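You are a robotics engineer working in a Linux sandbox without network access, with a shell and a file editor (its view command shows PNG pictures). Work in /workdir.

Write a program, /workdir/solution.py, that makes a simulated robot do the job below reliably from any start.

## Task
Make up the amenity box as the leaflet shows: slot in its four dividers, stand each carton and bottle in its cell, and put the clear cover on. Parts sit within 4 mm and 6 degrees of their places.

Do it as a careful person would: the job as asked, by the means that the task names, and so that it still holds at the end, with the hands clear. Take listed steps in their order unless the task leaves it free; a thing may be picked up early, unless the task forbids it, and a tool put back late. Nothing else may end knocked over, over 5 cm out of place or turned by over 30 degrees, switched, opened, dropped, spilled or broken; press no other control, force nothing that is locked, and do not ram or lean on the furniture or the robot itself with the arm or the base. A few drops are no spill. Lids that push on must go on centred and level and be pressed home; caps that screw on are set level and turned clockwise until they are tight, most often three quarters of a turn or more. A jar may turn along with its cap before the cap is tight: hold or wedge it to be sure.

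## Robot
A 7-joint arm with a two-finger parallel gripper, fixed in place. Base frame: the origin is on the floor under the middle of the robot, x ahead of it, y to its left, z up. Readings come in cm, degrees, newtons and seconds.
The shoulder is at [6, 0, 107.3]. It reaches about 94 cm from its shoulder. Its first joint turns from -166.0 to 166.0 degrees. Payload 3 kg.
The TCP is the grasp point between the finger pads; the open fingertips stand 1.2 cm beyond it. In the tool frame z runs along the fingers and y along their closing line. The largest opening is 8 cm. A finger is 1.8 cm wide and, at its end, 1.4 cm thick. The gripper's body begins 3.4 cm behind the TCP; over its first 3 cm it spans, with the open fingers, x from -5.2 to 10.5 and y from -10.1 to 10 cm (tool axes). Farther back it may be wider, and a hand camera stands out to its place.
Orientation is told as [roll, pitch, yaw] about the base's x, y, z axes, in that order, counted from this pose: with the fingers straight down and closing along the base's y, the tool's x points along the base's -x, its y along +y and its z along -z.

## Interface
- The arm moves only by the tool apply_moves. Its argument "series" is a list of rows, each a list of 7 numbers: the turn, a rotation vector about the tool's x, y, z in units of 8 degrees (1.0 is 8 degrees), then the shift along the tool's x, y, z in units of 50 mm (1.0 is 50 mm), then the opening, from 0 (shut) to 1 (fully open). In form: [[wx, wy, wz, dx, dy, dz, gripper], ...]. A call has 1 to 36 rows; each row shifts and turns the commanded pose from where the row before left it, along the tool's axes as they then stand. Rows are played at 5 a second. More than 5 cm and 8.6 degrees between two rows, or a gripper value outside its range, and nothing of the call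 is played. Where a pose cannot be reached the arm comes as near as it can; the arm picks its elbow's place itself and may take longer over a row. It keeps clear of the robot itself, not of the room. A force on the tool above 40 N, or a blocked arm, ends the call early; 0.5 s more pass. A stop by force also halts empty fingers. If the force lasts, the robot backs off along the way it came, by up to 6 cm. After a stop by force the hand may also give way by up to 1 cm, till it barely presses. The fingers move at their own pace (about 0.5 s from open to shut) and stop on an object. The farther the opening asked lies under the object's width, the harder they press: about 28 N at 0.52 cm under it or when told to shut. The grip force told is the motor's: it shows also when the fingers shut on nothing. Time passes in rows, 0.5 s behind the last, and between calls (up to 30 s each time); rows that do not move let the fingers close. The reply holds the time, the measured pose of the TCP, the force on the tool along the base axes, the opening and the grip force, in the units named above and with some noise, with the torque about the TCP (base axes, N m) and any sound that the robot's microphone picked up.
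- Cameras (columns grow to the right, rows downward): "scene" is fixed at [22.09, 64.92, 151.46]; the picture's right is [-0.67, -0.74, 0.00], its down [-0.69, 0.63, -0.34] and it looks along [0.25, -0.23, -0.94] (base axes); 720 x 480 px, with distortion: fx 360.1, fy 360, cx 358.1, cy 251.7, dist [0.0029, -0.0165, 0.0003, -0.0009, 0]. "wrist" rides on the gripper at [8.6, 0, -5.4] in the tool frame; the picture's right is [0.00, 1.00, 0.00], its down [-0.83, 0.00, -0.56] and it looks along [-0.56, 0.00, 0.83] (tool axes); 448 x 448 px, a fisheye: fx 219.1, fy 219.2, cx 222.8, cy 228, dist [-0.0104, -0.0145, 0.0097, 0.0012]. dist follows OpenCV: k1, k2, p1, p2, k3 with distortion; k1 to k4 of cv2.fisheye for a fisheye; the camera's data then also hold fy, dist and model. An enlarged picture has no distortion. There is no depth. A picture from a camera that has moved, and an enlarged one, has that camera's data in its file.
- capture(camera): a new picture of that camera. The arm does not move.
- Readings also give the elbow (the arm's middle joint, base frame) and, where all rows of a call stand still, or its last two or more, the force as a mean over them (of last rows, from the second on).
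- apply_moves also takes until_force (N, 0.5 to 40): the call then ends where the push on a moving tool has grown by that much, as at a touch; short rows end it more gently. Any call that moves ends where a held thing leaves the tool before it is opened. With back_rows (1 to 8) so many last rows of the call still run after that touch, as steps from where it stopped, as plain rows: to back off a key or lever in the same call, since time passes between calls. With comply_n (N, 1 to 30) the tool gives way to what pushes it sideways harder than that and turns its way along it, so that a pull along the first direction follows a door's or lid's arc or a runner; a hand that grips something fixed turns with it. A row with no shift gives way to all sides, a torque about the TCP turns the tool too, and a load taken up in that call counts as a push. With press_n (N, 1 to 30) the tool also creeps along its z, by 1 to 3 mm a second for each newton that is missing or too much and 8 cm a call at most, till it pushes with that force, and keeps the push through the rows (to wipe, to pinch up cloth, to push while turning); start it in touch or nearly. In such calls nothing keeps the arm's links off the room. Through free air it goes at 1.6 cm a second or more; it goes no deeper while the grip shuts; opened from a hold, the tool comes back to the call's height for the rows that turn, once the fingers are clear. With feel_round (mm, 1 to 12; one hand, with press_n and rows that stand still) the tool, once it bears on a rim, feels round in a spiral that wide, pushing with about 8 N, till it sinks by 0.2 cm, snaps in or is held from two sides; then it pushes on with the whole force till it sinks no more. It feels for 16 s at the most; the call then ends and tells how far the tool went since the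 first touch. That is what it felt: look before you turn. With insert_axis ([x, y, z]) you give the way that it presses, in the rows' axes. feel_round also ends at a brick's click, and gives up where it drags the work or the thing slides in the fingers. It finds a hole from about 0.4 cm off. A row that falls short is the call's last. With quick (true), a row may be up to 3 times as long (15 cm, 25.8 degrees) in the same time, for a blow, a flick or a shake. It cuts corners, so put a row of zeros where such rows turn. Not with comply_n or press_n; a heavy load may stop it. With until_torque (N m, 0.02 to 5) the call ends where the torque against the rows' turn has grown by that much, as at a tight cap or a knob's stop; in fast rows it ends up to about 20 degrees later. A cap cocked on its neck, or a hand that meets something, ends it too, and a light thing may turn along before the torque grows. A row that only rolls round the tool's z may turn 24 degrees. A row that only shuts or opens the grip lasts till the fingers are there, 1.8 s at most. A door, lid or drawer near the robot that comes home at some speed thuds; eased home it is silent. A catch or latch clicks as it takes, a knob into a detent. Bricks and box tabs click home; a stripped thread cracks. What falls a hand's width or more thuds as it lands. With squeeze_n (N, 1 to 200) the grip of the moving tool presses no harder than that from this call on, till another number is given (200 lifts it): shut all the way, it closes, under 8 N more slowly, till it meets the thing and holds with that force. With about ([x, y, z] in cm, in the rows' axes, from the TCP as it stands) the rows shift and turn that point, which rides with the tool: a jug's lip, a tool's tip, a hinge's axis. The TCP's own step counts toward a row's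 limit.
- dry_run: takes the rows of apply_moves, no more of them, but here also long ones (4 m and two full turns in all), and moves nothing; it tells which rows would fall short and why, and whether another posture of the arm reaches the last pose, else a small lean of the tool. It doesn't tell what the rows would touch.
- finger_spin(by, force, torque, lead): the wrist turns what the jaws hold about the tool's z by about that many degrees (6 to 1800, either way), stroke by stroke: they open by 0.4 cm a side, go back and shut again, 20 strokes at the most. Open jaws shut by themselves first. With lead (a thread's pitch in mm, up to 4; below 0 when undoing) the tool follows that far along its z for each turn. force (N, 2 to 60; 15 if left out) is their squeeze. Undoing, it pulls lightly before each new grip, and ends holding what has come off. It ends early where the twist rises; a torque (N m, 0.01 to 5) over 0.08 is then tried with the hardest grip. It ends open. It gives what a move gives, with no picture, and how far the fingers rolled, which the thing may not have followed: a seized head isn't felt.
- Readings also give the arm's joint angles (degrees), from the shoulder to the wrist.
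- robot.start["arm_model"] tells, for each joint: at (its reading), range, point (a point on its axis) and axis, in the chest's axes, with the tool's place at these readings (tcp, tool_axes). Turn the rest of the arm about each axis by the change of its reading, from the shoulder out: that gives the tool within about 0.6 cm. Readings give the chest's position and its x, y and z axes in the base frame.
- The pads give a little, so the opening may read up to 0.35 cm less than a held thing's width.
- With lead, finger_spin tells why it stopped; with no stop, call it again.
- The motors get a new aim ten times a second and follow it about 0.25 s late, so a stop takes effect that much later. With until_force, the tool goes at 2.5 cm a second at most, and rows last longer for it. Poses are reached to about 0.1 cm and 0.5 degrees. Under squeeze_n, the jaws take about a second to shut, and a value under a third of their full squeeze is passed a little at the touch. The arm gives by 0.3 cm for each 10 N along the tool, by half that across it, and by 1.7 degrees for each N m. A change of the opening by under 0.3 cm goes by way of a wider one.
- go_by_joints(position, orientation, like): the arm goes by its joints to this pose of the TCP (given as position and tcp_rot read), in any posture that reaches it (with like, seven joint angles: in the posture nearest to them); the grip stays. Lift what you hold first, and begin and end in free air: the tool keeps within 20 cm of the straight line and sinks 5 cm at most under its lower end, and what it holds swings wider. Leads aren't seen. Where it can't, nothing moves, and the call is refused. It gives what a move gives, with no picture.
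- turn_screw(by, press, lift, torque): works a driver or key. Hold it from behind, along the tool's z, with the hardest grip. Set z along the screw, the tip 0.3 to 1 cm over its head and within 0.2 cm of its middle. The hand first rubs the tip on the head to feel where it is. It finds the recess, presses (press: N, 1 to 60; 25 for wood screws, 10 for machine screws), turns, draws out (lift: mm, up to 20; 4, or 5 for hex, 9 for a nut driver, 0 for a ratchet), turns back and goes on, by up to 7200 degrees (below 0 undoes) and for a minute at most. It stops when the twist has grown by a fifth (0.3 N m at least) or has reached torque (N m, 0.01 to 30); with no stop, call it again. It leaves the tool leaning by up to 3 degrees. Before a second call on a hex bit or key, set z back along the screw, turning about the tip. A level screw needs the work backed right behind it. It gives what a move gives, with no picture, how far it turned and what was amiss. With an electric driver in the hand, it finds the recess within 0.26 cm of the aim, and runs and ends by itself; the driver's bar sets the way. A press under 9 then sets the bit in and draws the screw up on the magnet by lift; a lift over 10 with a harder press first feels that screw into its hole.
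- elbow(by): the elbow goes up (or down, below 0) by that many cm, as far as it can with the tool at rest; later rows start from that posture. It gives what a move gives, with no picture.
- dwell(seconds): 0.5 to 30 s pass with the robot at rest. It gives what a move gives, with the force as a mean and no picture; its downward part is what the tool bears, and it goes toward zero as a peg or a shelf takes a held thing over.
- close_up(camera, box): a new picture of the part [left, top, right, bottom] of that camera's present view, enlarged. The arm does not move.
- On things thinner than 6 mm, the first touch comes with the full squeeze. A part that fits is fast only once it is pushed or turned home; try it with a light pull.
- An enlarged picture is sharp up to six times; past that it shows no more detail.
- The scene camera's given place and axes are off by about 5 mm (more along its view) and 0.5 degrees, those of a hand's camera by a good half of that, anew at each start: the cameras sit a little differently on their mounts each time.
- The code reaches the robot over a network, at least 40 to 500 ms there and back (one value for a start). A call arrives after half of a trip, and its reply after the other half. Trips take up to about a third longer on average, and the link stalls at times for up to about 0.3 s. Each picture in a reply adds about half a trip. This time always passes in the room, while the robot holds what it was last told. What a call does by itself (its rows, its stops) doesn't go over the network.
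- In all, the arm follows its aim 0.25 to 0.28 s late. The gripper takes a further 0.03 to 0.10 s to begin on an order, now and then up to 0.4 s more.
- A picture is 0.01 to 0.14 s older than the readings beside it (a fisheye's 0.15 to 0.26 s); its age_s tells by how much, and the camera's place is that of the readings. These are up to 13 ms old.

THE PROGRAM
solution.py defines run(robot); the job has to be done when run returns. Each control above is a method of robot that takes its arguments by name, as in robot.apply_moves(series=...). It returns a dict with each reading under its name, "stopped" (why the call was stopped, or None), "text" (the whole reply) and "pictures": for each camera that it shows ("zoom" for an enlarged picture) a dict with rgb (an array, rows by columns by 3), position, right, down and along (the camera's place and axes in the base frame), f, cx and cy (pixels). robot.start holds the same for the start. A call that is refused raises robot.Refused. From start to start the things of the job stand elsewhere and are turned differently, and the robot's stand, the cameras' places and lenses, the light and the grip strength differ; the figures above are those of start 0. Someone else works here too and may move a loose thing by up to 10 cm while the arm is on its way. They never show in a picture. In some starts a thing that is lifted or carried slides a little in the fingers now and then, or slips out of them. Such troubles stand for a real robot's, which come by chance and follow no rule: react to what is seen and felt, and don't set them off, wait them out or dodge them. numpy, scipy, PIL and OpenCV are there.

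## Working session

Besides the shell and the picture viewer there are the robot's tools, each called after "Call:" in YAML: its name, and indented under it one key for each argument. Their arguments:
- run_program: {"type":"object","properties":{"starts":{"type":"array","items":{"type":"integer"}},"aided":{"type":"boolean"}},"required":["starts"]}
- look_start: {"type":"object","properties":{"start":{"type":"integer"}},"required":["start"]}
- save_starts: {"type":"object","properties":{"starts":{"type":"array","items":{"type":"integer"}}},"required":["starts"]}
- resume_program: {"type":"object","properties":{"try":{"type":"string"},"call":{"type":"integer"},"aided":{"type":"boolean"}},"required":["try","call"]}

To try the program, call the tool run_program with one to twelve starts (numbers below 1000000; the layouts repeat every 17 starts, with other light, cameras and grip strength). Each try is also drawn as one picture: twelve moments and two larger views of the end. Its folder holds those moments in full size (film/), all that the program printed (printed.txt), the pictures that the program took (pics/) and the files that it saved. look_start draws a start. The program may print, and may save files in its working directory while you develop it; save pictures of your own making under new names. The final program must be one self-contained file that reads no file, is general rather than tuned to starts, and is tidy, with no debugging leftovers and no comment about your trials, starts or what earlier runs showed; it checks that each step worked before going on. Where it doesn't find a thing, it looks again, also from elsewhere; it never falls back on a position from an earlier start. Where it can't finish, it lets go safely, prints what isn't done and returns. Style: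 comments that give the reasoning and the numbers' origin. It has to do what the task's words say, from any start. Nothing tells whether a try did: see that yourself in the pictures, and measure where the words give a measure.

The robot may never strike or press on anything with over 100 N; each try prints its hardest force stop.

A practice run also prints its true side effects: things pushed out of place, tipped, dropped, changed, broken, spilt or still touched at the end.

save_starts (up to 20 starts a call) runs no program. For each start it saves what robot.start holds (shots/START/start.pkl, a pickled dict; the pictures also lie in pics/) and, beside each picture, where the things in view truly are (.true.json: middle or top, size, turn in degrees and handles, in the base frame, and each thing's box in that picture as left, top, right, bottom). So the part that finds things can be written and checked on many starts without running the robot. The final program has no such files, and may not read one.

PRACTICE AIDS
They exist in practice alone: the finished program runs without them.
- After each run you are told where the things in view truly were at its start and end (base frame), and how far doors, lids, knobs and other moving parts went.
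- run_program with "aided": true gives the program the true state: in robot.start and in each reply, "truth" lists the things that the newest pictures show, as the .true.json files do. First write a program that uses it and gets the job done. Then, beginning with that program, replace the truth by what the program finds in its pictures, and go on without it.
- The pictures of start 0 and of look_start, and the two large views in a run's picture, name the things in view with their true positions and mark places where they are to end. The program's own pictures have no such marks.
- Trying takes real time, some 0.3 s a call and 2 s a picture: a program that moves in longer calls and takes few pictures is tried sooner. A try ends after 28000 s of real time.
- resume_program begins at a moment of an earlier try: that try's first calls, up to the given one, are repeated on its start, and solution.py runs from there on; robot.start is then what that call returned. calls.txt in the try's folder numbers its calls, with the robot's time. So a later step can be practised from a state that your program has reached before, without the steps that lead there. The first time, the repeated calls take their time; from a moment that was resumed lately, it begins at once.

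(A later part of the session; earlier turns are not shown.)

```bash
cd /workdir; cat src/37_fallen.py src/40_arm.py
```

```text
# ----------------------------------------------------------------------------------------------
# The search for a part that has fallen, and may lean on anything in any way.
# ----------------------------------------------------------------------------------------------


class Evidence:
    """What enlarged views say about colours at any point in space, beyond what the known things explain."""

    STEP = 2  # pixels to a cell

    def __init__(self, views, known):
        """known: (shape, pose, colours) triples; no colours for a thing that may show any."""
        self.views, self.maps, self.cache = views, [], {}
        for view in views:
            pixels = spread(*[np.arange(0, n, self.STEP) for n in view.size]).astype(float)
            ahead = apply(view.pose, np.c_[(pixels - view.centre) / view.focal, np.ones(len(pixels))])
            depth, explained = np.full(len(pixels), np.inf), np.ones(len(pixels))
            for shape, T, colours in [*known, (hand_shape(round(view.opening, 1)), view.hand, ())]:
                entry = shape.entry(apply(inverse(T), view.pose[:3, 3]), apply(inverse(T), ahead), 0.08, opaque=True)
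                nearer = entry < depth
                if nearer.any():
                    depth[nearer], explained[nearer] = entry[nearer], view.likeness(colours, pixels[nearer]) if colours else 1
            self.maps.append((pixels, depth, explained))

    def at(self, colours, points):
        """From -0.5 to 1, the mean over the views; one in which a point is hidden says nothing."""
        total = np.zeros(points.shape[:-1], np.float32)
        for i, (view, (pixels, depth, explained)) in enumerate(zip(self.views, self.maps)):
            cells = -(-view.size // self.STEP)
            if (colours, i) not in self.cache:
                like = view.likeness(colours, pixels)
                self.cache[colours, i] = ndimage.gaussian_filter((like * (1 - explained) - 0.5 * (1 - like)).reshape(cells), 1).ravel()
            seen = apply(inverse(view.pose), points)
            u, v = np.rint(view.pixels(seen) / self.STEP).astype(int).T
            cell = np.clip(u * cells[1] + v, 0, len(depth) - 1)
            shown = (u >= 0) & (u < cells[0]) & (v >= 0) & (v < cells[1]) & (seen[:, 2] < depth[cell] + 0.3)
            total += self.cache[colours, i][cell] * shown
        return total / len(self.views)

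    def candidates(self, thing, centre, radius):
        """Yields (score, pose), best first and each 0.5 cm or more from the others. Thousands of guesses start
        where the colours show and climb by ever smaller random steps; the worse ones drop out on the way."""
        shape, count = thing.shape, 4000
        corners = shape.corners - shape.middle

        def placed(places, axes, points):
            return (axes @ (points - shape.middle).T).transpose(0, 2, 1) + places[:, None]

        def rate(places, axes):
            places[:, 2] = np.maximum(places[:, 2], centre[2] - (axes[:, 2] @ corners.T).min(1))
            return np.mean([self.at(colours, placed(places, axes, points).reshape(-1, 3)).reshape(len(places), -1).mean(1)
                            for colours, points in thing.marks], 0)

        colours, points = thing.marks[-1]
        seeds = centre + rng.uniform([-radius, -radius, 0], [radius, radius, shape.size.max() / 2 + 6], (300000, 3))
        odds = np.maximum(self.at(colours, seeds), 0).astype(float) ** 4 + 1e-12
        seeds = seeds[rng.choice(len(seeds), count, p=odds / odds.sum())]
        rests = np.array([rest[:3, :3] for _, rest in thing.rests()])
        axes = (Rotation.from_rotvec(rng.normal(0, 0.4, (count, 3)) * rng.random((count, 1))).as_matrix()
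                @ Rotation.from_rotvec(rng.uniform(0, 2 * np.pi, (count, 1)) * Z).as_matrix() @ rests[rng.integers(len(rests), size=count)])
        places = seeds - axes @ (points.mean(0) - shape.middle)
        scores = rate(places, axes)
        for step, rounds, keep in ((1.6, 3, 1500), (1.0, 8, 500), (0.5, 20, 200), (0.25, 40, 100), (0.12, 40, 100)):
            for _ in range(rounds):
                moves = rng.normal(0, step, (len(places), 6)) * (rng.random((len(places), 6)) < 0.5)
                tried = places + moves[:, :3], axes @ Rotation.from_rotvec(moves[:, 3:] / shape.lever).as_matrix()
                rated = rate(*tried)
                better = rated > scores
                places[better], axes[better], scores[better] = tried[0][better], tried[1][better], rated[better]
            best = np.argsort(-scores)[:keep]
            places, axes, scores = places[best], axes[best], scores[best]
        taken = np.zeros((0, 8, 3))
        for score, place, turned, outline in zip(scores, places, axes, placed(places, axes, shape.corners)):
            if (np.linalg.norm(taken[:, None] - outline[:, None], axis=3).min(2).max(1) > 0.5).all():
                taken = np.r_[taken, outline[None]]
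                yield float(score), pose(place, turned) @ shift(*-shape.middle)
# ----------------------------------------------------------------------------------------------
# The arm: reach, clearance and moves.
# ----------------------------------------------------------------------------------------------

DOWN = np.diag([-1.0, 1.0, -1.0])  # the tool's axes at orientation [0, 0, 0]
# From the arm model: the wrist lies 20.7 behind the TCP and 8.8 off the tool's axis, and gets
# 71.9 from the shoulder; 0.9 of that is kept back, since a straight elbow steers badly.
WRIST_BACK, WRIST_ASIDE, MAX_STRETCH = 20.7, 8.8, 71.0
SPIN_RANGE = (-112.0, 202.0)  # the last joint's range less 7 degrees, as the hand's yaw against the arm's heading


class Trouble(Exception):
    """A step did not work out; the caller looks again and decides."""


def tool_pose(position, yaw, lean=(0, 0, 0)):
    """Fingers down and leaned by a rotation vector (degrees), then turned till the camera looks toward yaw."""
    return pose(position, turn(Z, yaw)[:3, :3] @ Rotation.from_rotvec(lean, degrees=True).as_matrix() @ DOWN)


def yaw_of(T):
    """The yaw that tool_pose takes to give T."""
    x, z = -T[..., :3, 0], -T[..., :3, 2]
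    return heading(x - x[..., 2:] / (1.0001 + z[..., 2:]) * z)


def lean_of(T):
    """The lean that tool_pose takes to give T."""
    return turn(Z, -yaw_of(T))[:3, :3] @ unit(np.cross(-Z, T[:3, 2])) * angle(-Z, T[:3, 2])


def solid_blocks(blocks, poses):
    """Middles, axes and half sizes of the blocks at each of the poses."""
    poses = np.reshape(poses, (-1, 4, 4))
    middles = np.einsum("kij,nj->kni", poses[:, :3, :3], blocks.mean(1)) + poses[:, None, :3, 3]
    halves = (blocks[:, 1] - blocks[:, 0]) / 2
    return middles.reshape(-1, 3), np.repeat(poses[:, :3, :3], len(blocks), 0), np.tile(halves, (len(poses), 1))


class Obstacles:
    def __init__(self, solids):
        """solids: (blocks, pose) pairs."""
        self.middles, self.axes, self.halves = map(np.concatenate, zip(*[solid_blocks(*s) for s in solids]))
        self.extents = np.einsum("nij,nj->ni", np.abs(self.axes), self.halves)

    def clearance(self, blocks, poses, enough=1.0):
        """The least gap to the blocks at any of the poses, below zero where they overlap; gaps over enough are not told
        apart. It is the widest separation along the 15 axes that can part two blocks, so it never overstates."""
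        middles, axes, halves = solid_blocks(blocks, poses)
        extents = np.einsum("nij,nj->ni", np.abs(axes), halves)
        i, j = np.nonzero((np.abs(middles[:, None] - self.middles) - extents[:, None] - self.extents).max(2) < enough)
        if not len(i):
            return enough
        a, b = axes[i].transpose(0, 2, 1), self.axes[j].transpose(0, 2, 1)
        ways = np.concatenate([a, b, unit(np.cross(a[:, :, None], b[:, None]).reshape(-1, 9, 3) + 1e-7)], 1)
        apart = (np.abs(ways @ (middles[i] - self.middles[j])[..., None]) - np.abs(ways @ axes[i]) @ halves[i][..., None]
                 - np.abs(ways @ self.axes[j]) @ self.halves[j][..., None])
        return float(min(enough, apart.max(1).min()))


class Arm:
    def __init__(self, robot):
        self.robot = robot
        self.shoulder = np.array(robot.start["chest position"]) + robot.start["arm_model"]["point"][0]
        self.grip = float(np.clip(robot.start["gripper_width"] / FULL_OPENING, 0, 1))
        self.bias = np.eye(4)
        self.take(robot.start)

    def take(self, reply):
        self.reply = reply
        axes = Rotation.from_euler("xyz", reply["tcp_rot"], degrees=True).as_matrix() @ DOWN
        self.at = pose(reply["position"], axes) @ self.bias
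        self.scatter = np.eye(4)
        self.opening = reply["gripper_width"]
        self.force = np.array(reply.get("mean force", reply["contact_force"]), float)
        return reply

    def correct(self, T):
        """The readings stray up to 1 mm from the pose that a picture tells, which is the one that the parts are seen from."""
        self.bias, self.at = self.bias @ inverse(self.at) @ T, T

    # Where the hand can be. These take whole arrays of points or poses too.

    def polar(self, point):
        """Distance and heading from the shoulder's axis."""
        v = point[..., :2] - self.shoulder[:2]
        return np.linalg.norm(v, axis=-1), heading(v)

    def around(self, radius, bearing, z):
        return np.r_[self.shoulder[:2] + radius * turn(Z, bearing)[:2, 0], z]

    def stretch(self, T):
        """How far the wrist has to be from the shoulder, at the least."""
        x, y, z = np.einsum("...ij,...i->j...", T[..., :3, :3], self.shoulder - T[..., :3, 3])
        return np.hypot(np.hypot(x, y) - WRIST_ASIDE, z + WRIST_BACK)

    def spin(self, T):
        middle = np.mean(SPIN_RANGE)
        return middle + wrap(yaw_of(T) - self.polar(T[..., :3, 3])[1] - middle)

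    def reaches(self, T):
        stretch, spin = self.stretch(T), self.spin(T)
        return (stretch > 25) & (stretch < MAX_STRETCH) & (spin > SPIN_RANGE[0]) & (spin < SPIN_RANGE[1])

    def swing(self, A, B):
        """Poses from A to B, with the hand spinning the way that its last joint allows. The line is straight,
        which keeps a load over the dresser, unless it is long enough to cut in toward the robot."""
        ends = np.array([[*T[:3, 3], *self.polar(T[:3, 3]), self.spin(T), *lean_of(T)] for T in (A, B)])
        change = ends[1] - ends[0]
        n = int(max(gap(A, B)[0] / 3.5, abs(change[4] + change[5]) / 7.5, np.linalg.norm(change[6:]) / 5)) + 1
        return [tool_pose((x, y, z) if abs(change[4]) < 75 else self.around(r, bearing, z), bearing + spin, lean)
                for x, y, z, r, bearing, spin, *lean in ends[0] + np.linspace(0, 1, n + 1)[1:, None] * change]

    # Moves.

    def rows(self, path, step, sweep=8.0):
        """Rows from the measured pose through the poses of path, by at most step cm and sweep degrees,
        each with the pose that it leads to."""
        rows, last = [], self.at @ self.scatter
        for goal in path:
            distance, degrees = gap(last, goal)
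            n = max(1, int(np.ceil(max(distance / step, degrees / sweep))))
            stops = [between(last, goal, i / n) for i in range(n + 1)]
            for A, B in zip(stops, stops[1:]):
                v = untwist(inverse(A) @ B)
                rows.append(([*(np.degrees(v[3:]) / 8).tolist(), *(v[:3] / 5).tolist(), self.grip], B))
            last = goal
        return rows

    def still(self, n):
        return [[0.0] * 6 + [self.grip]] * n

    def play(self, rows, **options):
        return self.take(self.robot.apply_moves(series=rows, **options))

    def follow(self, path, step=4.0, rest=0, **options):
        """Moves through the poses and rests for that many rows. False if a stop ended it; a row that
        merely falls short is no stop, so the arrival is checked too."""
        while len(path):
            rows = self.rows(path, step)
            now, later = rows[:32], rows[32:]
            if self.play([row for row, _ in now] + self.still(0 if later else rest), **options)["stopped"]:
                return False
            distance, degrees = gap(self.at, now[-1][1])
            if distance > 0.8 or degrees > 3:
                raise Trouble(f"the arm ended {distance:.1f} cm and {degrees:.0f} degrees from its aim")
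            # Friction scatters each landing by about 0.5 mm; making up for all of that would double the next one's.
            limits = np.repeat([0.06, np.radians(0.2)], 3)
            self.scatter = twist(np.clip(0.6 * untwist(inverse(self.at) @ now[-1][1]), -limits, limits))
            path = [T for _, T in later]
        return True

    def set_opening(self, width, **options):
        self.grip = float(np.clip(width / FULL_OPENING, 0, 1))
        self.play(self.still(1), **options)
```

```bash
cd /workdir; cat src/50_bench.py
```

```text
# ----------------------------------------------------------------------------------------------
# What is known of the dresser and the things on it, how it is found out, and the way between them.
# ----------------------------------------------------------------------------------------------

DRESSER_HEIGHT = 80.0  # a first guess for the search; calibrate() measures it
# From here the whole depth of the dresser shows above the fingers, which pass over the 29 cm leaflet.
SURVEY_RADIUS, SURVEY_HEIGHT = 62.0, 36.0
CARRY_HEIGHT = 8.0  # 1 cm over the tallest part but the cover's knob, wherever it may have been moved to


def raised(T, by):
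    return shift(z=by) @ T


def footing(T):
    """The level frame at T's origin, in which a thing on the ground slides and turns."""
    along = T[:3, 0] if abs(T[2, 0]) < 0.7 else T[:3, 1]
    return pose(T[:3, 3]) @ turn(Z, heading(along))


class Eye:
    """The wrist camera."""

    def __init__(self, robot, arm):
        self.robot, self.arm, self.mount = robot, arm, Mount()
        self.lens = View(robot.start["pictures"]["wrist"], self.mount)
        self.seat = inverse(arm.at) @ self.lens.told

    def view(self, picture):
        view = View(picture, self.mount, opening=self.arm.opening)
        view.hand = view.told @ inverse(self.seat)
        self.arm.correct(view.hand)
        return view

    def wide(self):
        return self.view(self.robot.capture(camera="wrist")["pictures"]["wrist"])

    def close(self, points):
        """An enlarged picture round the points, as far as they lie inside the lens's disc."""
        pixels = self.lens.pixels(apply(inverse(self.arm.at @ self.seat @ self.mount.fix), points))
        low, high = np.clip([pixels.min(0) - 10, pixels.max(0) + 10], 30, self.lens.size - 30)
        grow = np.maximum(0, 50 - (high - low)) / 2
        box = [float(v) for v in (*(low - grow), *(high + grow))]
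        return self.view(self.robot.close_up(camera="wrist", box=box)["pictures"]["zoom"])


class Bench:
    def __init__(self, robot):
        self.robot, self.arm = robot, Arm(robot)
        self.eye = Eye(robot, self.arm)
        self.leaflet, self.box, self.rack = fixtures()
        self.parts = parts()
        self.ground = DRESSER_HEIGHT
        self.top = None  # the dresser's top: its middle with y toward the wall, and its half length and depth
        self.load = None  # the part in the hand, and its pose in the tool's frame

    # What stands where.

    def standing(self, but=()):
        skip = [*but, *(self.load or ())[:1]]
        return [t for t in (self.leaflet, self.box, self.rack, *self.parts)
                if not (t.lost or t in skip or t.holder and t.holder.lost)]

    def screens(self, *but):
        """What may hide a thing from the camera."""
        load = [(self.load[0].shape, self.arm.at @ self.load[1])] if self.load and self.load[0] not in but else []
        return [(t.shape, t.pose) for t in self.standing(but)] + load

    def solids(self, *but):
        return [(LEAFLET_BULK if t is self.leaflet else t.shape.hulls, t.pose) for t in self.standing(but)]

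    def obstacles(self, *but):
        """The things, the dresser and the wall."""
        solids = self.solids(*but)
        if self.top is None:
            return Obstacles(solids + [(block(400, 400, (-9, 0))[None], shift(z=self.ground))])
        T, (length, depth) = self.top
        return Obstacles(solids + [(np.array([block(2 * length + 2, 2 * depth + 2, (-80, 0)),
                                              block(400, (depth, depth + 20), (-80, 150))]), T)])

    def on_dresser(self, shape, T, margin):
        top, half = self.top
        return (np.abs(apply(inverse(top) @ T, shape.corners)[:, :2]) < np.array(half) - margin).all()

    def contents(self, thing, T):
        """The parts that stand in the thing, and their poses if it is at T."""
        return [(p, T @ inverse(thing.pose) @ p.pose) for p in self.parts if p.holder is thing]

    def move(self, thing, T):
        """Notes the thing's new pose; the parts that stand in it go along."""
        for part, moved in self.contents(thing, T):
            part.pose = moved
        thing.pose, thing.lost = T, False

    # The way.

    def route(self, goal):
        """Up, across and down to the goal: as low as is clear, and drawn in toward the robot where the leaflet is near."""
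        arm, obstacles = self.arm, self.obstacles()
        bodies = [(hand_blocks(max(arm.opening, arm.grip * FULL_OPENING)), np.eye(4))]
        if self.load:
            bodies.append((self.load[0].shape.hulls, self.load[1]))
        corners = np.concatenate([apply(T, spread(*b.T)) for blocks, T in bodies for b in blocks])
        hang = max(-(corners @ T[2, :3]).min() for T in (arm.at, goal))
        lowest = self.ground + CARRY_HEIGHT + hang
        for rise, pull in sorted(itertools.product((0, 2.5, 6, 12, 22), (0, 4, 9, 16)), key=sum):
            ends = [raised(T, max(0, lowest + rise - T[2, 3])) for T in (arm.at, goal)]
            inner = [shift(*(-pull * unit((T[:3, 3] - arm.shoulder)[:2]))) @ T for T in ends]
            across = arm.swing(*inner)
            if pull:
                across = arm.swing(ends[0], inner[0]) + across + arm.swing(inner[1], ends[1])
            if (all(map(arm.reaches, across[:-1]))
                    and all(obstacles.clearance(blocks, np.array(across) @ T) > 0.8 for blocks, T in bodies)):
                # Each corner comes twice: the arm lags, and would cut it without that pause.
                return [ends[0], ends[0], *across, ends[1], goal]
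        raise Trouble("there is no clear way for the hand")

    def clear_of_things(self, T):
        """A pose for a look, drawn in toward the robot as far as it takes to stay clear of the leaflet."""
        obstacles, inward = self.obstacles(), -unit((T[:3, 3] - self.arm.shoulder)[:2])
        options = [shift(*(pull * inward)) @ T for pull in range(0, 25, 3)]
        return next((P for P in options if self.arm.reaches(P) and obstacles.clearance(hand_blocks(FULL_OPENING), P, 2) > 1.2), options[-1])

    def go(self, goal):
        if not self.arm.follow(self.route(goal), rest=2):
            raise Trouble(f"the move was stopped: {self.arm.reply['stopped']}")

    # Finding things.

    def judge(self, thing, views, T, slide=1.2):
        """Fits the thing, sliding and swivelling on its ground from T. Returns how well edges and colours agree, and its pose."""
        screens = self.screens(thing) + [(p.shape, moved) for p, moved in self.contents(thing, T)]
        T, share = fit(views, thing.shape, T, (slide, slide, 0, 0, 0, thing.swivel(T, slide)), screens, footing(T))
        return share * thing.looks(views, T, screens), T

    def find(self, thing, plan, views):
        """The best (agreement, pose) among the plan's candidates that stand clear of the other things."""
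        obstacles, found = self.obstacles(thing), [(0.0, None)]
        clear = (T for _, T in itertools.islice(plan.candidates(thing), 200)
                 if (self.top is None or self.on_dresser(thing.shape, T, -5)) and obstacles.clearance(thing.shape.hulls, T) > -0.8)
        for T in itertools.islice(clear, 4):
            for yaw in (0, 180) if thing.period == 360 else (0,):  # colours may not tell its ends apart
                middle = pose(apply(T, thing.shape.middle))
                found.append(self.judge(thing, views, middle @ turn(Z, yaw) @ inverse(middle) @ T))
        return max(found, key=lambda f: f[0])

    def first_bearing(self):
        """Where the box or a long carton shows best in the first pictures."""
        views = [View(self.robot.start["pictures"]["scene"], Mount()), self.eye.wide()]
        plan = Plan(views, [*self.arm.shoulder[:2], self.ground], 90)
        marked = [self.box] + [p for p in self.parts if p.shape is DENTAL]
        found = [c for thing in marked for c in itertools.islice(plan.candidates(thing), 1)]
        return self.arm.polar((max(found, key=lambda c: c[0])[1] if found else self.arm.at)[:3, 3])[1]

    def overview(self, bearing):
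        """A wide and an enlarged picture from high up."""
        self.go(tool_pose(self.arm.around(SURVEY_RADIUS, bearing, self.ground + SURVEY_HEIGHT), bearing))
        field = [self.arm.around(r, bearing + d, self.ground) for r in (54, 95) for d in (-17, 17)]
        return self.eye.wide(), self.eye.close(field)

    def find_box(self):
        """Looks where the first pictures point, then farther and farther round. Returns the pictures."""
        first = self.first_bearing()
        for bearing in first + np.array([0, 30, -30, 65, -65, 100, -100, 140, -140]):
            if abs(bearing) < 150:
                wide, close = self.overview(bearing)
                self.eye.mount.balance([close])
                agreement, T = self.find(self.box, Plan([wide], self.arm.around(72, bearing, self.ground), 45), [close, wide])
                if agreement > 0.3:
                    self.move(self.box, T)
                    return
        raise Trouble("the box is nowhere to be seen")

    def outline_dresser(self, plan):
        """The smallest rectangle round the wood-coloured ground; the wall stands along its far side."""
        wood = ndimage.binary_opening(plan.layer(("wood",), 0) > 0.55, iterations=3)
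        labels, _ = ndimage.label(ndimage.binary_dilation(wood, iterations=12))
        patch = wood & (labels == np.argmax(np.bincount(labels[wood])))
        middle, sides, yaw = cv2.minAreaRect(plan.points[patch][:, :2].astype(np.float32))
        T = shift(*middle, self.ground) @ turn(Z, yaw + 90 * (sides[0] < sides[1]))
        if apply(inverse(T), self.arm.shoulder)[1] > 0:
            T = T @ turn(Z, 180)
        self.top = T, (max(sides) / 2, min(sides) / 2)

    def calibrate(self):
        """Measures how the camera sits on the hand, and the box's pose with the dresser's height. Spinning the
        hand tells the camera's sideways error from the box's, and leaning it does the same for the height."""
        arm, T, views = self.arm, self.box.pose, []
        radius, bearing = arm.polar(T[:3, 3])
        for spin, back, height, pitch in ((-85, 4, 16, 0), (0, 8, 13, -25), (0, 3, 16, 0), (85, 4, 16, 0), (180, 6, 16, 20)):
            self.go(self.clear_of_things(tool_pose(arm.around(radius - back, bearing, self.ground + height), bearing + spin, pitch * Y)))
            views.append(self.eye.close(apply(T, BOX.corners)))
        # Only the ribs and the partition tell the box's front from its back.
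        ways = [[fit([v], BOX, T @ turn(Z, yaw), (1.3, 1.3, 0.8, 0, 0, 3)) for v in views] for yaw in (0, 180)]
        fits = max(ways, key=lambda way: sum(share for _, share in way))
        if np.mean([share for _, share in fits]) < 0.5:
            raise Trouble("the box does not show clearly")
        T = fits[0][0]

        def misses(x):
            seen = [inverse(v.pose @ twist(x[4:])) @ T @ twist([*x[:3], 0, 0, x[3]]) for v in views]
            return np.concatenate([(apply(S, BOX.corners) - apply(inverse(v.pose) @ F, BOX.corners)).ravel()
                                   for S, v, (F, _) in zip(seen, views, fits)] + [x[4:7] * 0.1, x[7:] * 10])

        x = least_squares(misses, np.zeros(10), loss="soft_l1", f_scale=0.1).x
        T, self.eye.mount.fix = T @ twist([*x[:3], 0, 0, x[3]]), self.eye.mount.fix @ twist(x[4:])
        for reach, blurs in ((0.4, (0.1, 0.05)), (0.2, (0.04, 0.02)), (0.2, (0.02,))):
            x, _ = adjust([Track(v, BOX, T, reach) for v in views],
                          lambda x: [inverse(v.pose @ twist(x[6:])) @ T @ twist(x[:6]) for v in views],
                          [1, 1, 1, 0, 0, 0.05, 0.5, 0.5, 0.5, 0.01, 0.01, 0.01], blurs)
            T, self.eye.mount.fix = T @ twist(x[:6]), self.eye.mount.fix @ twist(x[6:])
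        self.box.pose, self.ground = T, T[2, 3]

    def survey(self):
        """Finds everything. The parts lie within 40 degrees of the box, and each shows from two or three of the stops."""
        self.find_box()
        bearing = self.arm.polar(self.box.pose[:3, 3])[1]
        wides, closes = zip(*[self.overview(bearing + d) for d in (36, 18, 0, -18, -36)])
        self.eye.mount.balance(closes)
        plan = Plan(wides, self.box.pose[:3, 3], 55)
        self.outline_dresser(plan)
        if not (self.spot(self.leaflet, plan, closes) and self.spot(self.box, plan, closes)):
            raise Trouble("the leaflet or the box does not show")
        self.calibrate()
        plan = Plan(wides, self.box.pose[:3, 3], 55)  # again, with the camera's true place and the dresser's height
        for thing in (self.leaflet, self.rack, *self.parts[:3:-1]):
            self.spot(thing, plan, closes)

    def spot(self, thing, plan, views):
        """Notes where the thing is, if it shows well enough."""
        agreement, T = self.find(thing, plan, views)
        note(f"spot {thing.name[:7]} {agreement:.2f}", T is not None and (T[:3, 3], T[2, :3].round(2))) if thing.pose is not None or agreement < 0.35 else 0  #D
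        if agreement < 0.2:
            return False
        if thing.place is None and thing.pose is not None:  # the box and the rack look much the same from either end
            T = min(T, T @ turn(Z, 180), key=lambda way: gap(way, thing.pose)[1])
        self.move(thing, T)
        if thing.shape is FULL_RACK:  # from here on the dividers are things of their own
            thing.shape = RACK
            for divider, place in zip(self.parts, IN_RACK):
                divider.pose, divider.holder, divider.lost = T @ place, thing, False
        return True

    def evidence(self, part, views):
        top, (length, depth) = self.top
        known = [(t.shape, t.pose, () if t.shape in (LEAFLET, COVER) else t.colours) for t in self.standing([part])]
        return Evidence(views, [(Shape([block(2 * length, 2 * depth, (-5, 0))], pitch=50), top, ("wood",)), *known])

    def locate(self, part, views, centre, radius):
        """Notes where a part is that may lie in any way within radius of the centre, if it shows well enough."""
        shape, screens = part.shape, self.screens(part)

        def refined(T, sway):
            turns = np.degrees(sway / shape.lever) * [1, 1, bool(part.period)]
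            T, share = fit(views, shape, T, (*[0.7 * sway] * 3, *turns), screens, T @ shift(*shape.core))
            return share * np.sqrt(part.looks(views, T, screens)), T

        guesses = itertools.islice(self.evidence(part, views).candidates(part, centre, radius), 12)
        agreement, T = max((refined(T, 0.55) for _, T in guesses), key=lambda found: found[0])
        note(f"locate {part.name[:7]} {agreement:.2f}", T[:3, 3] - self.ground * Z, (T[2, :3] * 10).round())  #D
        if agreement < 0.33:  # a part that is there scores 0.45 or more
            return False
        T = max((refined(way, 0.4)[1] for way in part.lookalikes(T)), key=lambda way: support(views, shape, way, screens))
        if not part.period:  # of a round part's many closing lines, one should be level
            T = T @ turn(Z, heading(T[2]))
        part.holder = None  # and the fit may leave it up to 2 mm deep in what it lies on
        self.move(part, raised(T, np.clip(-self.obstacles(part).clearance(shape.hulls, T), 0, 0.2)))
        note("   ->", apply(part.pose, shape.middle) - self.ground * Z, part.pose[2, :3] * 10)  #D
        return True

    def look_for(self, thing, T, radius):
        """Looks for the thing within radius of T, from four sides and some 30 degrees off the vertical, and notes
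        where it is. False if it does not show."""
        centre, corners = np.r_[apply(T, thing.shape.middle)[:2], self.ground], apply(T, thing.shape.corners)
        field = centre + circle(radius + thing.shape.size.max() / 3, 0)
        height = 22 if thing.lost else max(22, corners[:, 2].max() - self.ground + 9)
        bearing, views = self.arm.polar(centre)[1], []
        for spin in sorted((-80, 0, 80, 170), reverse=bool(self.arm.spin(self.arm.at) > 45)):
            self.go(self.clear_of_things(tool_pose(centre - 7 * turn(Z, bearing + spin)[:3, 0] + height * Z, bearing + spin)))
            views.append(self.eye.close(field if thing.lost else np.r_[field, corners]))
        if thing in self.parts:
            return self.locate(thing, views, centre, radius + 6)
        return self.spot(thing, Plan(views, centre, radius + 6), views)

    def search(self, thing):
        """Looks for a thing that is not where it was: 12 cm round there, then over the whole dresser."""
        if thing.pose is not None and self.look_for(thing, thing.pose, 12):
            return
        centre = self.box.pose[:3, 3]
        wides, closes = zip(*[self.overview(self.arm.polar(centre)[1] + d) for d in (-45, -27, -9, 9, 27, 45)])
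        if thing in self.parts:
            guesses = [T for score, T in self.evidence(thing, closes).candidates(thing, centre, 65) if score > 0.03]
            for _ in range(3):
                if guesses and self.look_for(thing, guesses[0], 8):
                    return
                guesses = [T for T in guesses if gap(T, guesses[0])[0] > 10]
        elif self.spot(thing, Plan(wides, centre, 65), closes):
            return
        raise Trouble(f"the {thing.name} is nowhere to be seen")
```

```bash
cd /workdir; cat src/60_plan.py
```

```text
# ----------------------------------------------------------------------------------------------
# Choosing a grasp that suits both where a part is and where it is to go.
# ----------------------------------------------------------------------------------------------

LET_GO = 0.8  # how much the jaws open to let go
# A finger is too thick for the gap beside a carton, so a carton is let go once it is well inside its cell,
# and slides the rest of the way: this far at the most.
MAX_SLIDE = 1.8
HAND_CORNERS = np.concatenate([spread(*b.T) for b in hand_blocks(0)])

# tool: the tool's pose in the part's frame. span, width: the most and the least that the part may measure between
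# the pads, which differ if they meet it askew. thin: the fingertips have to feel for what the part lies on.
Grasp = collections.namedtuple("Grasp", "tool span width thin cost")
# A place to put a part: in the box, in the rack, or (with no holder) on the dresser.
Berth = collections.namedtuple("Berth", "cost pose holder")
Move = collections.namedtuple("Move", "part grasp opening berth")


@contextlib.contextmanager
def supposing(things, **state):
    """Changes what is known of the things while a plan is tried out."""
    before = [dict(vars(t)) for t in things]
    for thing in things:
        vars(thing).update(state)
    try:
        yield
    finally:
        for thing, was in zip(things, before):
            vars(thing).update(was)


def withdrawn(T, by):
    """The tool's pose T moved up along its pads."""
    return pose(by * unit(Z - T[:3, 1] * T[2, 1])) @ T


def holds(shape):
    """Where a shape can be held: a frame with z toward the hand and y the jaws' closing line, the shape's
    width there, how far the fingers have room below the frame, and a cost."""
    if shape.cylinders:
        for yaw in range(0, 360, 15):
            yield turn(Z, yaw) @ shift(z=shape.high[2]), 2 * shape.cylinders[-1][0], 1.7, 0  # by the cap or knob
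        if shape is BOTTLE:  # from the side, with the pads over its axis
            (body, _, _), (cap, _, _) = shape.cylinders
            for yaw, (radius, z), side in itertools.product(range(0, 360, 15), ((body, 2.7), (cap, 5.5)), (0, 180)):
                yield turn(Z, yaw) @ shift(0.6, 0, z) @ turn(Y, 90) @ turn(Z, side), 2 * radius, 0.6 + body, abs(z - 3) / 3
        return
    low, high = shape.blocks[0]
    for up, across in itertools.product((X, Y, Z, -X, -Y, -Z), repeat=2):
        axes = np.c_[np.cross(across, up), across, up]
        length, width, height = (high - low) @ np.abs(axes)
        if not across @ up and width < FULL_OPENING - 1.5:
            end = max(length / 2 - 1.2, 0)
            for offset in {s * min(step, end) for step in np.arange(0, 10, 1.5) for s in (1, -1)}:
                unseen = length / 2 + offset > 10.8  # its end would lie past the camera's view
                cost = np.hypot(offset, max(0, height - 5) / 2) / 3 + width / 2 + 2 * unseen
                yield pose(shape.core, axes) @ shift(offset, 0, height / 2), width, height, cost


def only_pads_touch(shape, grasp):
    """Not the hand's body, nor a finger a rib or the bottle's shoulder, even if the hand lands 2.5 mm off."""
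    return Obstacles([(shape.hulls, np.eye(4))]).clearance(hand_blocks(grasp.span + 0.4) + block(0.5, 0, 0.5), grasp.tool) > 0


@functools.lru_cache(maxsize=None)
def square_grasps(shape):
    """The pads lie flat on the part, and the hand may pitch in the plane between them. The fingertips reach
    1.5 cm down the part, the height of the pads, or 1.1 where the hand has to stay higher."""
    stances = [(1.5, 0), (1.1, 0)] + [(1.5 + p / 300, s * p) for p in (10, 20, 30, 37, 45, 53, 60) for s in (1, -1)]
    grasps = []
    for (top, width, height, cost), (depth, pitch) in itertools.product(holds(shape), stances):
        dip = TIP * np.cos(np.radians(pitch)) + 0.9 * abs(np.sin(np.radians(pitch)))  # of the fingers' lowest corner
        tool = top @ tool_pose(max(TIP - depth, dip + 0.12 - height) * Z, 0, pitch * Y)
        grasps.append(Grasp(tool, width, width, height < 1, cost + (depth < 1.5)))
    return [grasp for grasp in grasps if only_pads_touch(shape, grasp)]


def rough_grasps(part, count=20000):
    """For a block that is too far off or too hemmed in to be taken squarely: poses from above, drawn at random,
    in which the pads would meet opposite faces of it. The jaws then either turn it square or hold it askew."""
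    half, every = np.diff(part.shape.blocks[0], axis=0)[0] / 2, np.arange(count)
    yaws = heading(footing(part.pose)[:3, 0]) + 90 * rng.integers(4, size=count) + rng.uniform(-45, 45, count) * (every % 2)
    leans = rng.uniform(-37, 37, (count, 3)) * (rng.random((count, 3)) < [0.6, 0.5, 0])
    turns = Rotation.from_rotvec(yaws[:, None] * Z, degrees=True) * Rotation.from_rotvec(leans, degrees=True)
    axes = part.pose[:3, :3].T @ turns.as_matrix() @ DOWN
    places = rng.uniform(-half, half, (count, 3)) - rng.random((count, 1)) * axes[:, :, 2]
    # Lines from pad to pad, kept 2 mm inside their outline; the first and last to meet the block give the contacts.
    starts = places[:, None] + spread(np.linspace(-0.7, 0.7, 6), [0], np.linspace(-0.5, TIP - 0.2, 7)) @ axes.transpose(0, 2, 1)
    way = axes[:, :, 1] + 1e-9
    t0, t1 = ((limit - starts) / way[:, None] for limit in (-half, half))
    enter, leave = np.minimum(t0, t1).max(2), np.maximum(t0, t1).min(2)
    hit = enter < leave
    first, last = np.where(hit, enter, 99).argmin(1), np.where(hit, leave, -99).argmax(1)
    enter, leave = enter[every, first], leave[every, last]
    chords = starts[every, last] - starts[every, first] + (leave - enter)[:, None] * way
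    askew = np.degrees(np.arccos(np.minimum(1, (np.abs(way) * (np.abs(chords) > 1.7 * half)).max(1))))
    places += (enter + leave)[:, None] / 2 * way
    costs = askew / 5 + 3 * (1 - hit.mean(1)) + np.linalg.norm(places, axis=1) / 3
    return [Grasp(pose(places[i] + part.shape.core, axes[i]), leave[i] - enter[i] + 0.2, 2 * half.min(), half.min() < 0.5, costs[i])
            for i in np.flatnonzero((hit.sum(1) > 3) & (askew < 60) & (leave - enter < FULL_OPENING - 1.5))]


class Planner(Bench):
    spoilt = ()  # poses of the hand at which something went wrong

    def strain(self, hands, slide=0.0):
        """For each pose of the hand, a cost for leaning and for nearing the arm's limits there or over it. It is
        infinite beyond those, more than slide deep in the dresser, and where the wrist would come down to the
        dresser: with a lean over 72 degrees, or the fingers pointing more outward than down."""
        arm, places, down = self.arm, hands[..., :3, 3], -hands[..., 2, 2]
        outward = (hands[..., :2, 2] * unit(places[..., :2] - arm.shoulder[:2])).sum(-1)
        lowest = places[..., 2] + (hands[..., 2, :3] @ HAND_CORNERS.T).min(-1)
        lean = np.degrees(np.arccos(np.clip(down, -1, 1)))
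        # The lean's cost grows faster than the lean, so that a regrasp's right angle is shared between its two ends.
        cost = (lean / 30 + (lean / 36) ** 2 + ((arm.spin(hands) - np.mean(SPIN_RANGE)) / 140) ** 4
                + np.maximum(0, arm.stretch(hands) - MAX_STRETCH + 2) / 2)
        for T in self.spoilt:  # within about 1 cm and 6 degrees
            cost = cost + 4 * (np.abs(hands - T) < [0.1, 0.1, 0.1, 1.0]).all((-2, -1))
        allowed = (lean < 72) & (outward < down + 0.02) & (lowest + slide > self.ground)
        return np.where(allowed & arm.reaches(hands) & arm.reaches(raised(hands, 8)), cost, np.inf)

    def room(self, obstacles, T, opening):
        """The hand's clearance on the way down to T; the last 2 mm are left to the sense of touch."""
        return obstacles.clearance(hand_blocks(opening), [withdrawn(T, z) for z in (0.2, 1.5, 4, 7)])

    def slide_for(self, obstacles, T, width, most):
        """How far over T the hand has to let go so as to touch nothing; infinite if that is more than most."""
        for slide in np.arange(0, most + 0.01, 0.15):
            if obstacles.clearance(hand_blocks(width + LET_GO), raised(T, slide), 0.2) > 0.1:
                return slide if self.room(obstacles, raised(T, slide), width + LET_GO) > 0.1 else np.inf
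        return np.inf

    def takes(self, part, options, least=0.2):
        """The (cost, grasp, opening) with which the hand gets round the part where it is, with the least
        clearance given, cheapest first."""
        obstacles, takes = self.obstacles(part), []
        hands = part.pose @ np.array([grasp.tool for grasp in options])
        costs = self.strain(hands) + [grasp.cost for grasp in options]
        for i in np.argsort(costs)[:np.isfinite(costs).sum()]:
            if obstacles.clearance(hand_blocks(options[i].span + 0.7)[-4:], withdrawn(hands[i], 0.2), 0.2) < least:
                continue  # a quick test: not even the fingers have room
            for tightness, play in enumerate((1.8, 1.2, 0.7)):
                opening = min(options[i].span + play, FULL_OPENING)
                room = self.room(obstacles, hands[i], opening)
                if room > least:
                    takes.append((costs[i] + tightness + 2 * max(0, 0.9 - room), options[i], opening))
                    break
            if len(takes) == 500:
                break
        return sorted(takes, key=lambda take: take[0])

    def choose(self, part, takes, berths):
        """The cheapest Move, or None. The costs only add up, so a pair is dropped as soon as it cannot win."""
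        obstacles, best, least = self.obstacles(part), None, np.inf
        poses, prices = np.array([berth.pose for berth in berths]), np.array([berth.cost for berth in berths])
        for taking, grasp, opening in takes if berths else ():
            hands, most = poses @ grasp.tool, 0.3 if grasp.span == grasp.width else 1.0
            costs = taking + prices + self.strain(hands, most)
            for i in np.argsort(costs)[:40]:
                if costs[i] >= least:
                    break
                cost = costs[i] + 1.5 * self.slide_for(obstacles, hands[i], grasp.span, MAX_SLIDE if berths[i].holder is self.box else most)
                if cost < least:
                    best, least = Move(part, grasp, opening, berths[i]), cost
        return best

    def places(self, part):
        """The part's place in the box, each way round that looks the same."""
        return [Berth(0, T, self.box) for T in part.alike(self.box.pose @ part.place)]

    def berths(self, part, rests, reserved=()):
        """Where the part can wait as in one of the (regrasps, pose) rests: a divider on its edge or end in the
        rack's clips, anything else on the dresser, well within the arm's reach and with room round it.
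        reserved: more solids to stay clear of."""
        here, berths = part.pose[:3, 3], []
        bearing = self.arm.polar(here)[1]
        for rank, rest in rests:
            corners = apply(rest, part.shape.corners)
            clipped = bool(np.ptp(corners[:, 1]) < 1)
            if clipped:
                slots = IN_RACK[:2] if np.ptp(corners[:, 0]) > FULL_OPENING else CLIPS
                spots = [self.rack.pose @ T for T in slots if not self.rack.lost]
            else:
                spots = [pose(self.arm.around(radius, bearing + aside, self.ground)) @ turn(Z, bearing + yaw) for radius, aside, yaw
                         in itertools.product(range(54, 78, 4), range(-44, 45, 4), range(0, 180, 30))]
                spots = [T for T in spots if self.on_dresser(part.shape, T @ rest, 2.5)]
            obstacles = Obstacles([*self.solids(part, *[self.rack] * clipped), *reserved])
            for T in spots:
                room = 8 + obstacles.clearance(np.array([[corners.min(0) - 8, corners.max(0) + 8]]), T, 2)
                if room > 1.1:  # the fingers want 2.5 cm, and a leaning hand all it can get
                    cost = 3 + np.linalg.norm(T[:3, 3] - here) / 10 + 3 * max(0, 2.5 - room) + rank * (9 - room / 3)
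                    berths += [Berth(cost, T @ turn(Z, yaw) @ rest, self.rack if clipped else None) for yaw in (0, 180)]
        return berths

    def plan(self, part, stops=3, reserved=()):
        """The first Move on a way into the box by as few stops as will do, and that many at the most; or None.
        With solids to get out of the way of, it is a move to a stop."""
        takes = self.takes(part, square_grasps(part.shape))
        if not reserved and (move := self.choose(part, takes, self.places(part))):
            return move
        for later in range(stops if takes else 0):
            berths = self.berths(part, [rest for rest in part.rests() if rest[0] <= later], reserved)
            for _ in range(4):
                if not (move := self.choose(part, takes, berths)):
                    break
                with supposing([part], pose=move.berth.pose, holder=None):
                    if self.plan(part, later):
                        return move
                berths = [b for b in berths if not np.less(gap(b.pose, move.berth.pose), (6, 50)).all()]
        return None

    def plan_fishing(self, part):
        """A Move that lifts the part out by a rough grasp and lays it, just as it is, where there is room."""
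        if part.shape.cylinders:
            return None
        takes = [take for take in self.takes(part, rough_grasps(part), 0.1) if only_pads_touch(part.shape, take[1])]
        return self.choose(part, takes, self.berths(part, [(1, part.grounded(part.pose))]))

    def plan_clearing(self, part, planner):
        """A Move that takes another loose part out of the way of the one that the planner would make without them."""
        loose = [p for p in self.standing([part]) if p in self.parts and not p.holder]
        with supposing(loose, lost=True):
            move = planner(part)
        if move:
            hands = [(hand_blocks(move.opening), withdrawn(T @ move.grasp.tool, z)) for T in (part.pose, move.berth.pose) for z in (0, 3)]
            room = Obstacles(hands).clearance
            for other in sorted(loose, key=lambda p: room(p.shape.hulls, p.pose)):
                if room(other.shape.hulls, other.pose) < 0.5 and (move := self.plan(other, 2, hands)):
                    return move
        return None

    def next_move(self, part):
        for planner in (self.plan, self.plan_fishing):
            if move := planner(part) or self.plan_clearing(part, planner):
                return move
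        part.lost = True
        raise Trouble(f"there is no way to take hold of the {part.name}")

    def roomier_box(self):
        """The least shift and turn of the box that lets the hand pass the leaflet at each place still to be filled;
        None if it passes already, or if nothing near is free. The box stays within 4 cm and 15 degrees."""
        leaflet = Obstacles([(LEAFLET_BULK, self.leaflet.pose)])
        others = Obstacles(self.solids(self.box, *[p for p in self.parts if p.holder is self.box]))
        hands = [[p.place @ tool_pose((0, 0, p.shape.high[2] - 0.3), yaw) for yaw in (0, 180)]
                 for p in self.parts if not p.packed and p.shape in (PLAIN, GROOVED, DENTAL)]
        moves = spread(np.arange(-3, 3.1, 0.5), np.arange(-4, 4.1, 0.5), np.arange(-15, 16, 5))
        costs = np.hypot(moves[:, 0], moves[:, 1]) + np.abs(moves[:, 2]) / 8
        for room in (0.8, 0.3):
            for x, y, yaw in moves[np.argsort(costs)]:
                T = self.box.pose @ shift(x, y) @ turn(Z, yaw)
                if all(max(leaflet.clearance(hand_blocks(3), T @ H) for H in pair) > 0.3 + room / 2 * any((x, y, yaw)) for pair in hands):
                    if not any((x, y, yaw)):
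                        return None
                    if np.hypot(x, y) <= 4 and self.on_dresser(BOX, T, 1) and others.clearance(BOX.hulls[:1], T) > room:
                        return T
        return None

    def plan_dragging(self):
        """If the box needs more room: where to, and the tool's pose on one of its long walls with the jaws' opening."""
        goal = self.roomier_box()
        if goal is None:
            return None
        obstacles = self.obstacles(self.box, *[p for p in self.parts if p.holder is self.box])
        inside = Obstacles([(p.shape.hulls, p.pose) for p in self.parts if p.holder is self.box] + [(BOX.hulls[:2], self.box.pose)])
        tools = [tool_pose((x, side * (INNER_Y + WALL / 2), RIM - 0.3), yaw)
                 for x in (0, -1.5, 1, -6.5, 4.8) for side in (-1, 1) for yaw in (0, 180)]  # clear of the ribs
        for opening in (WALL + 1.4, WALL + 0.7):
            for tool in sorted(tools, key=lambda tool: self.strain(self.box.pose @ tool) + abs(tool[0, 3]) / 3):
                if (all(self.strain(T @ tool) < np.inf and self.room(obstacles, T @ tool, opening) > 0.3 for T in (self.box.pose, goal))
                        and self.room(inside, self.box.pose @ tool, opening) > 0.2):
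                    return goal, tool, opening
        return None
```

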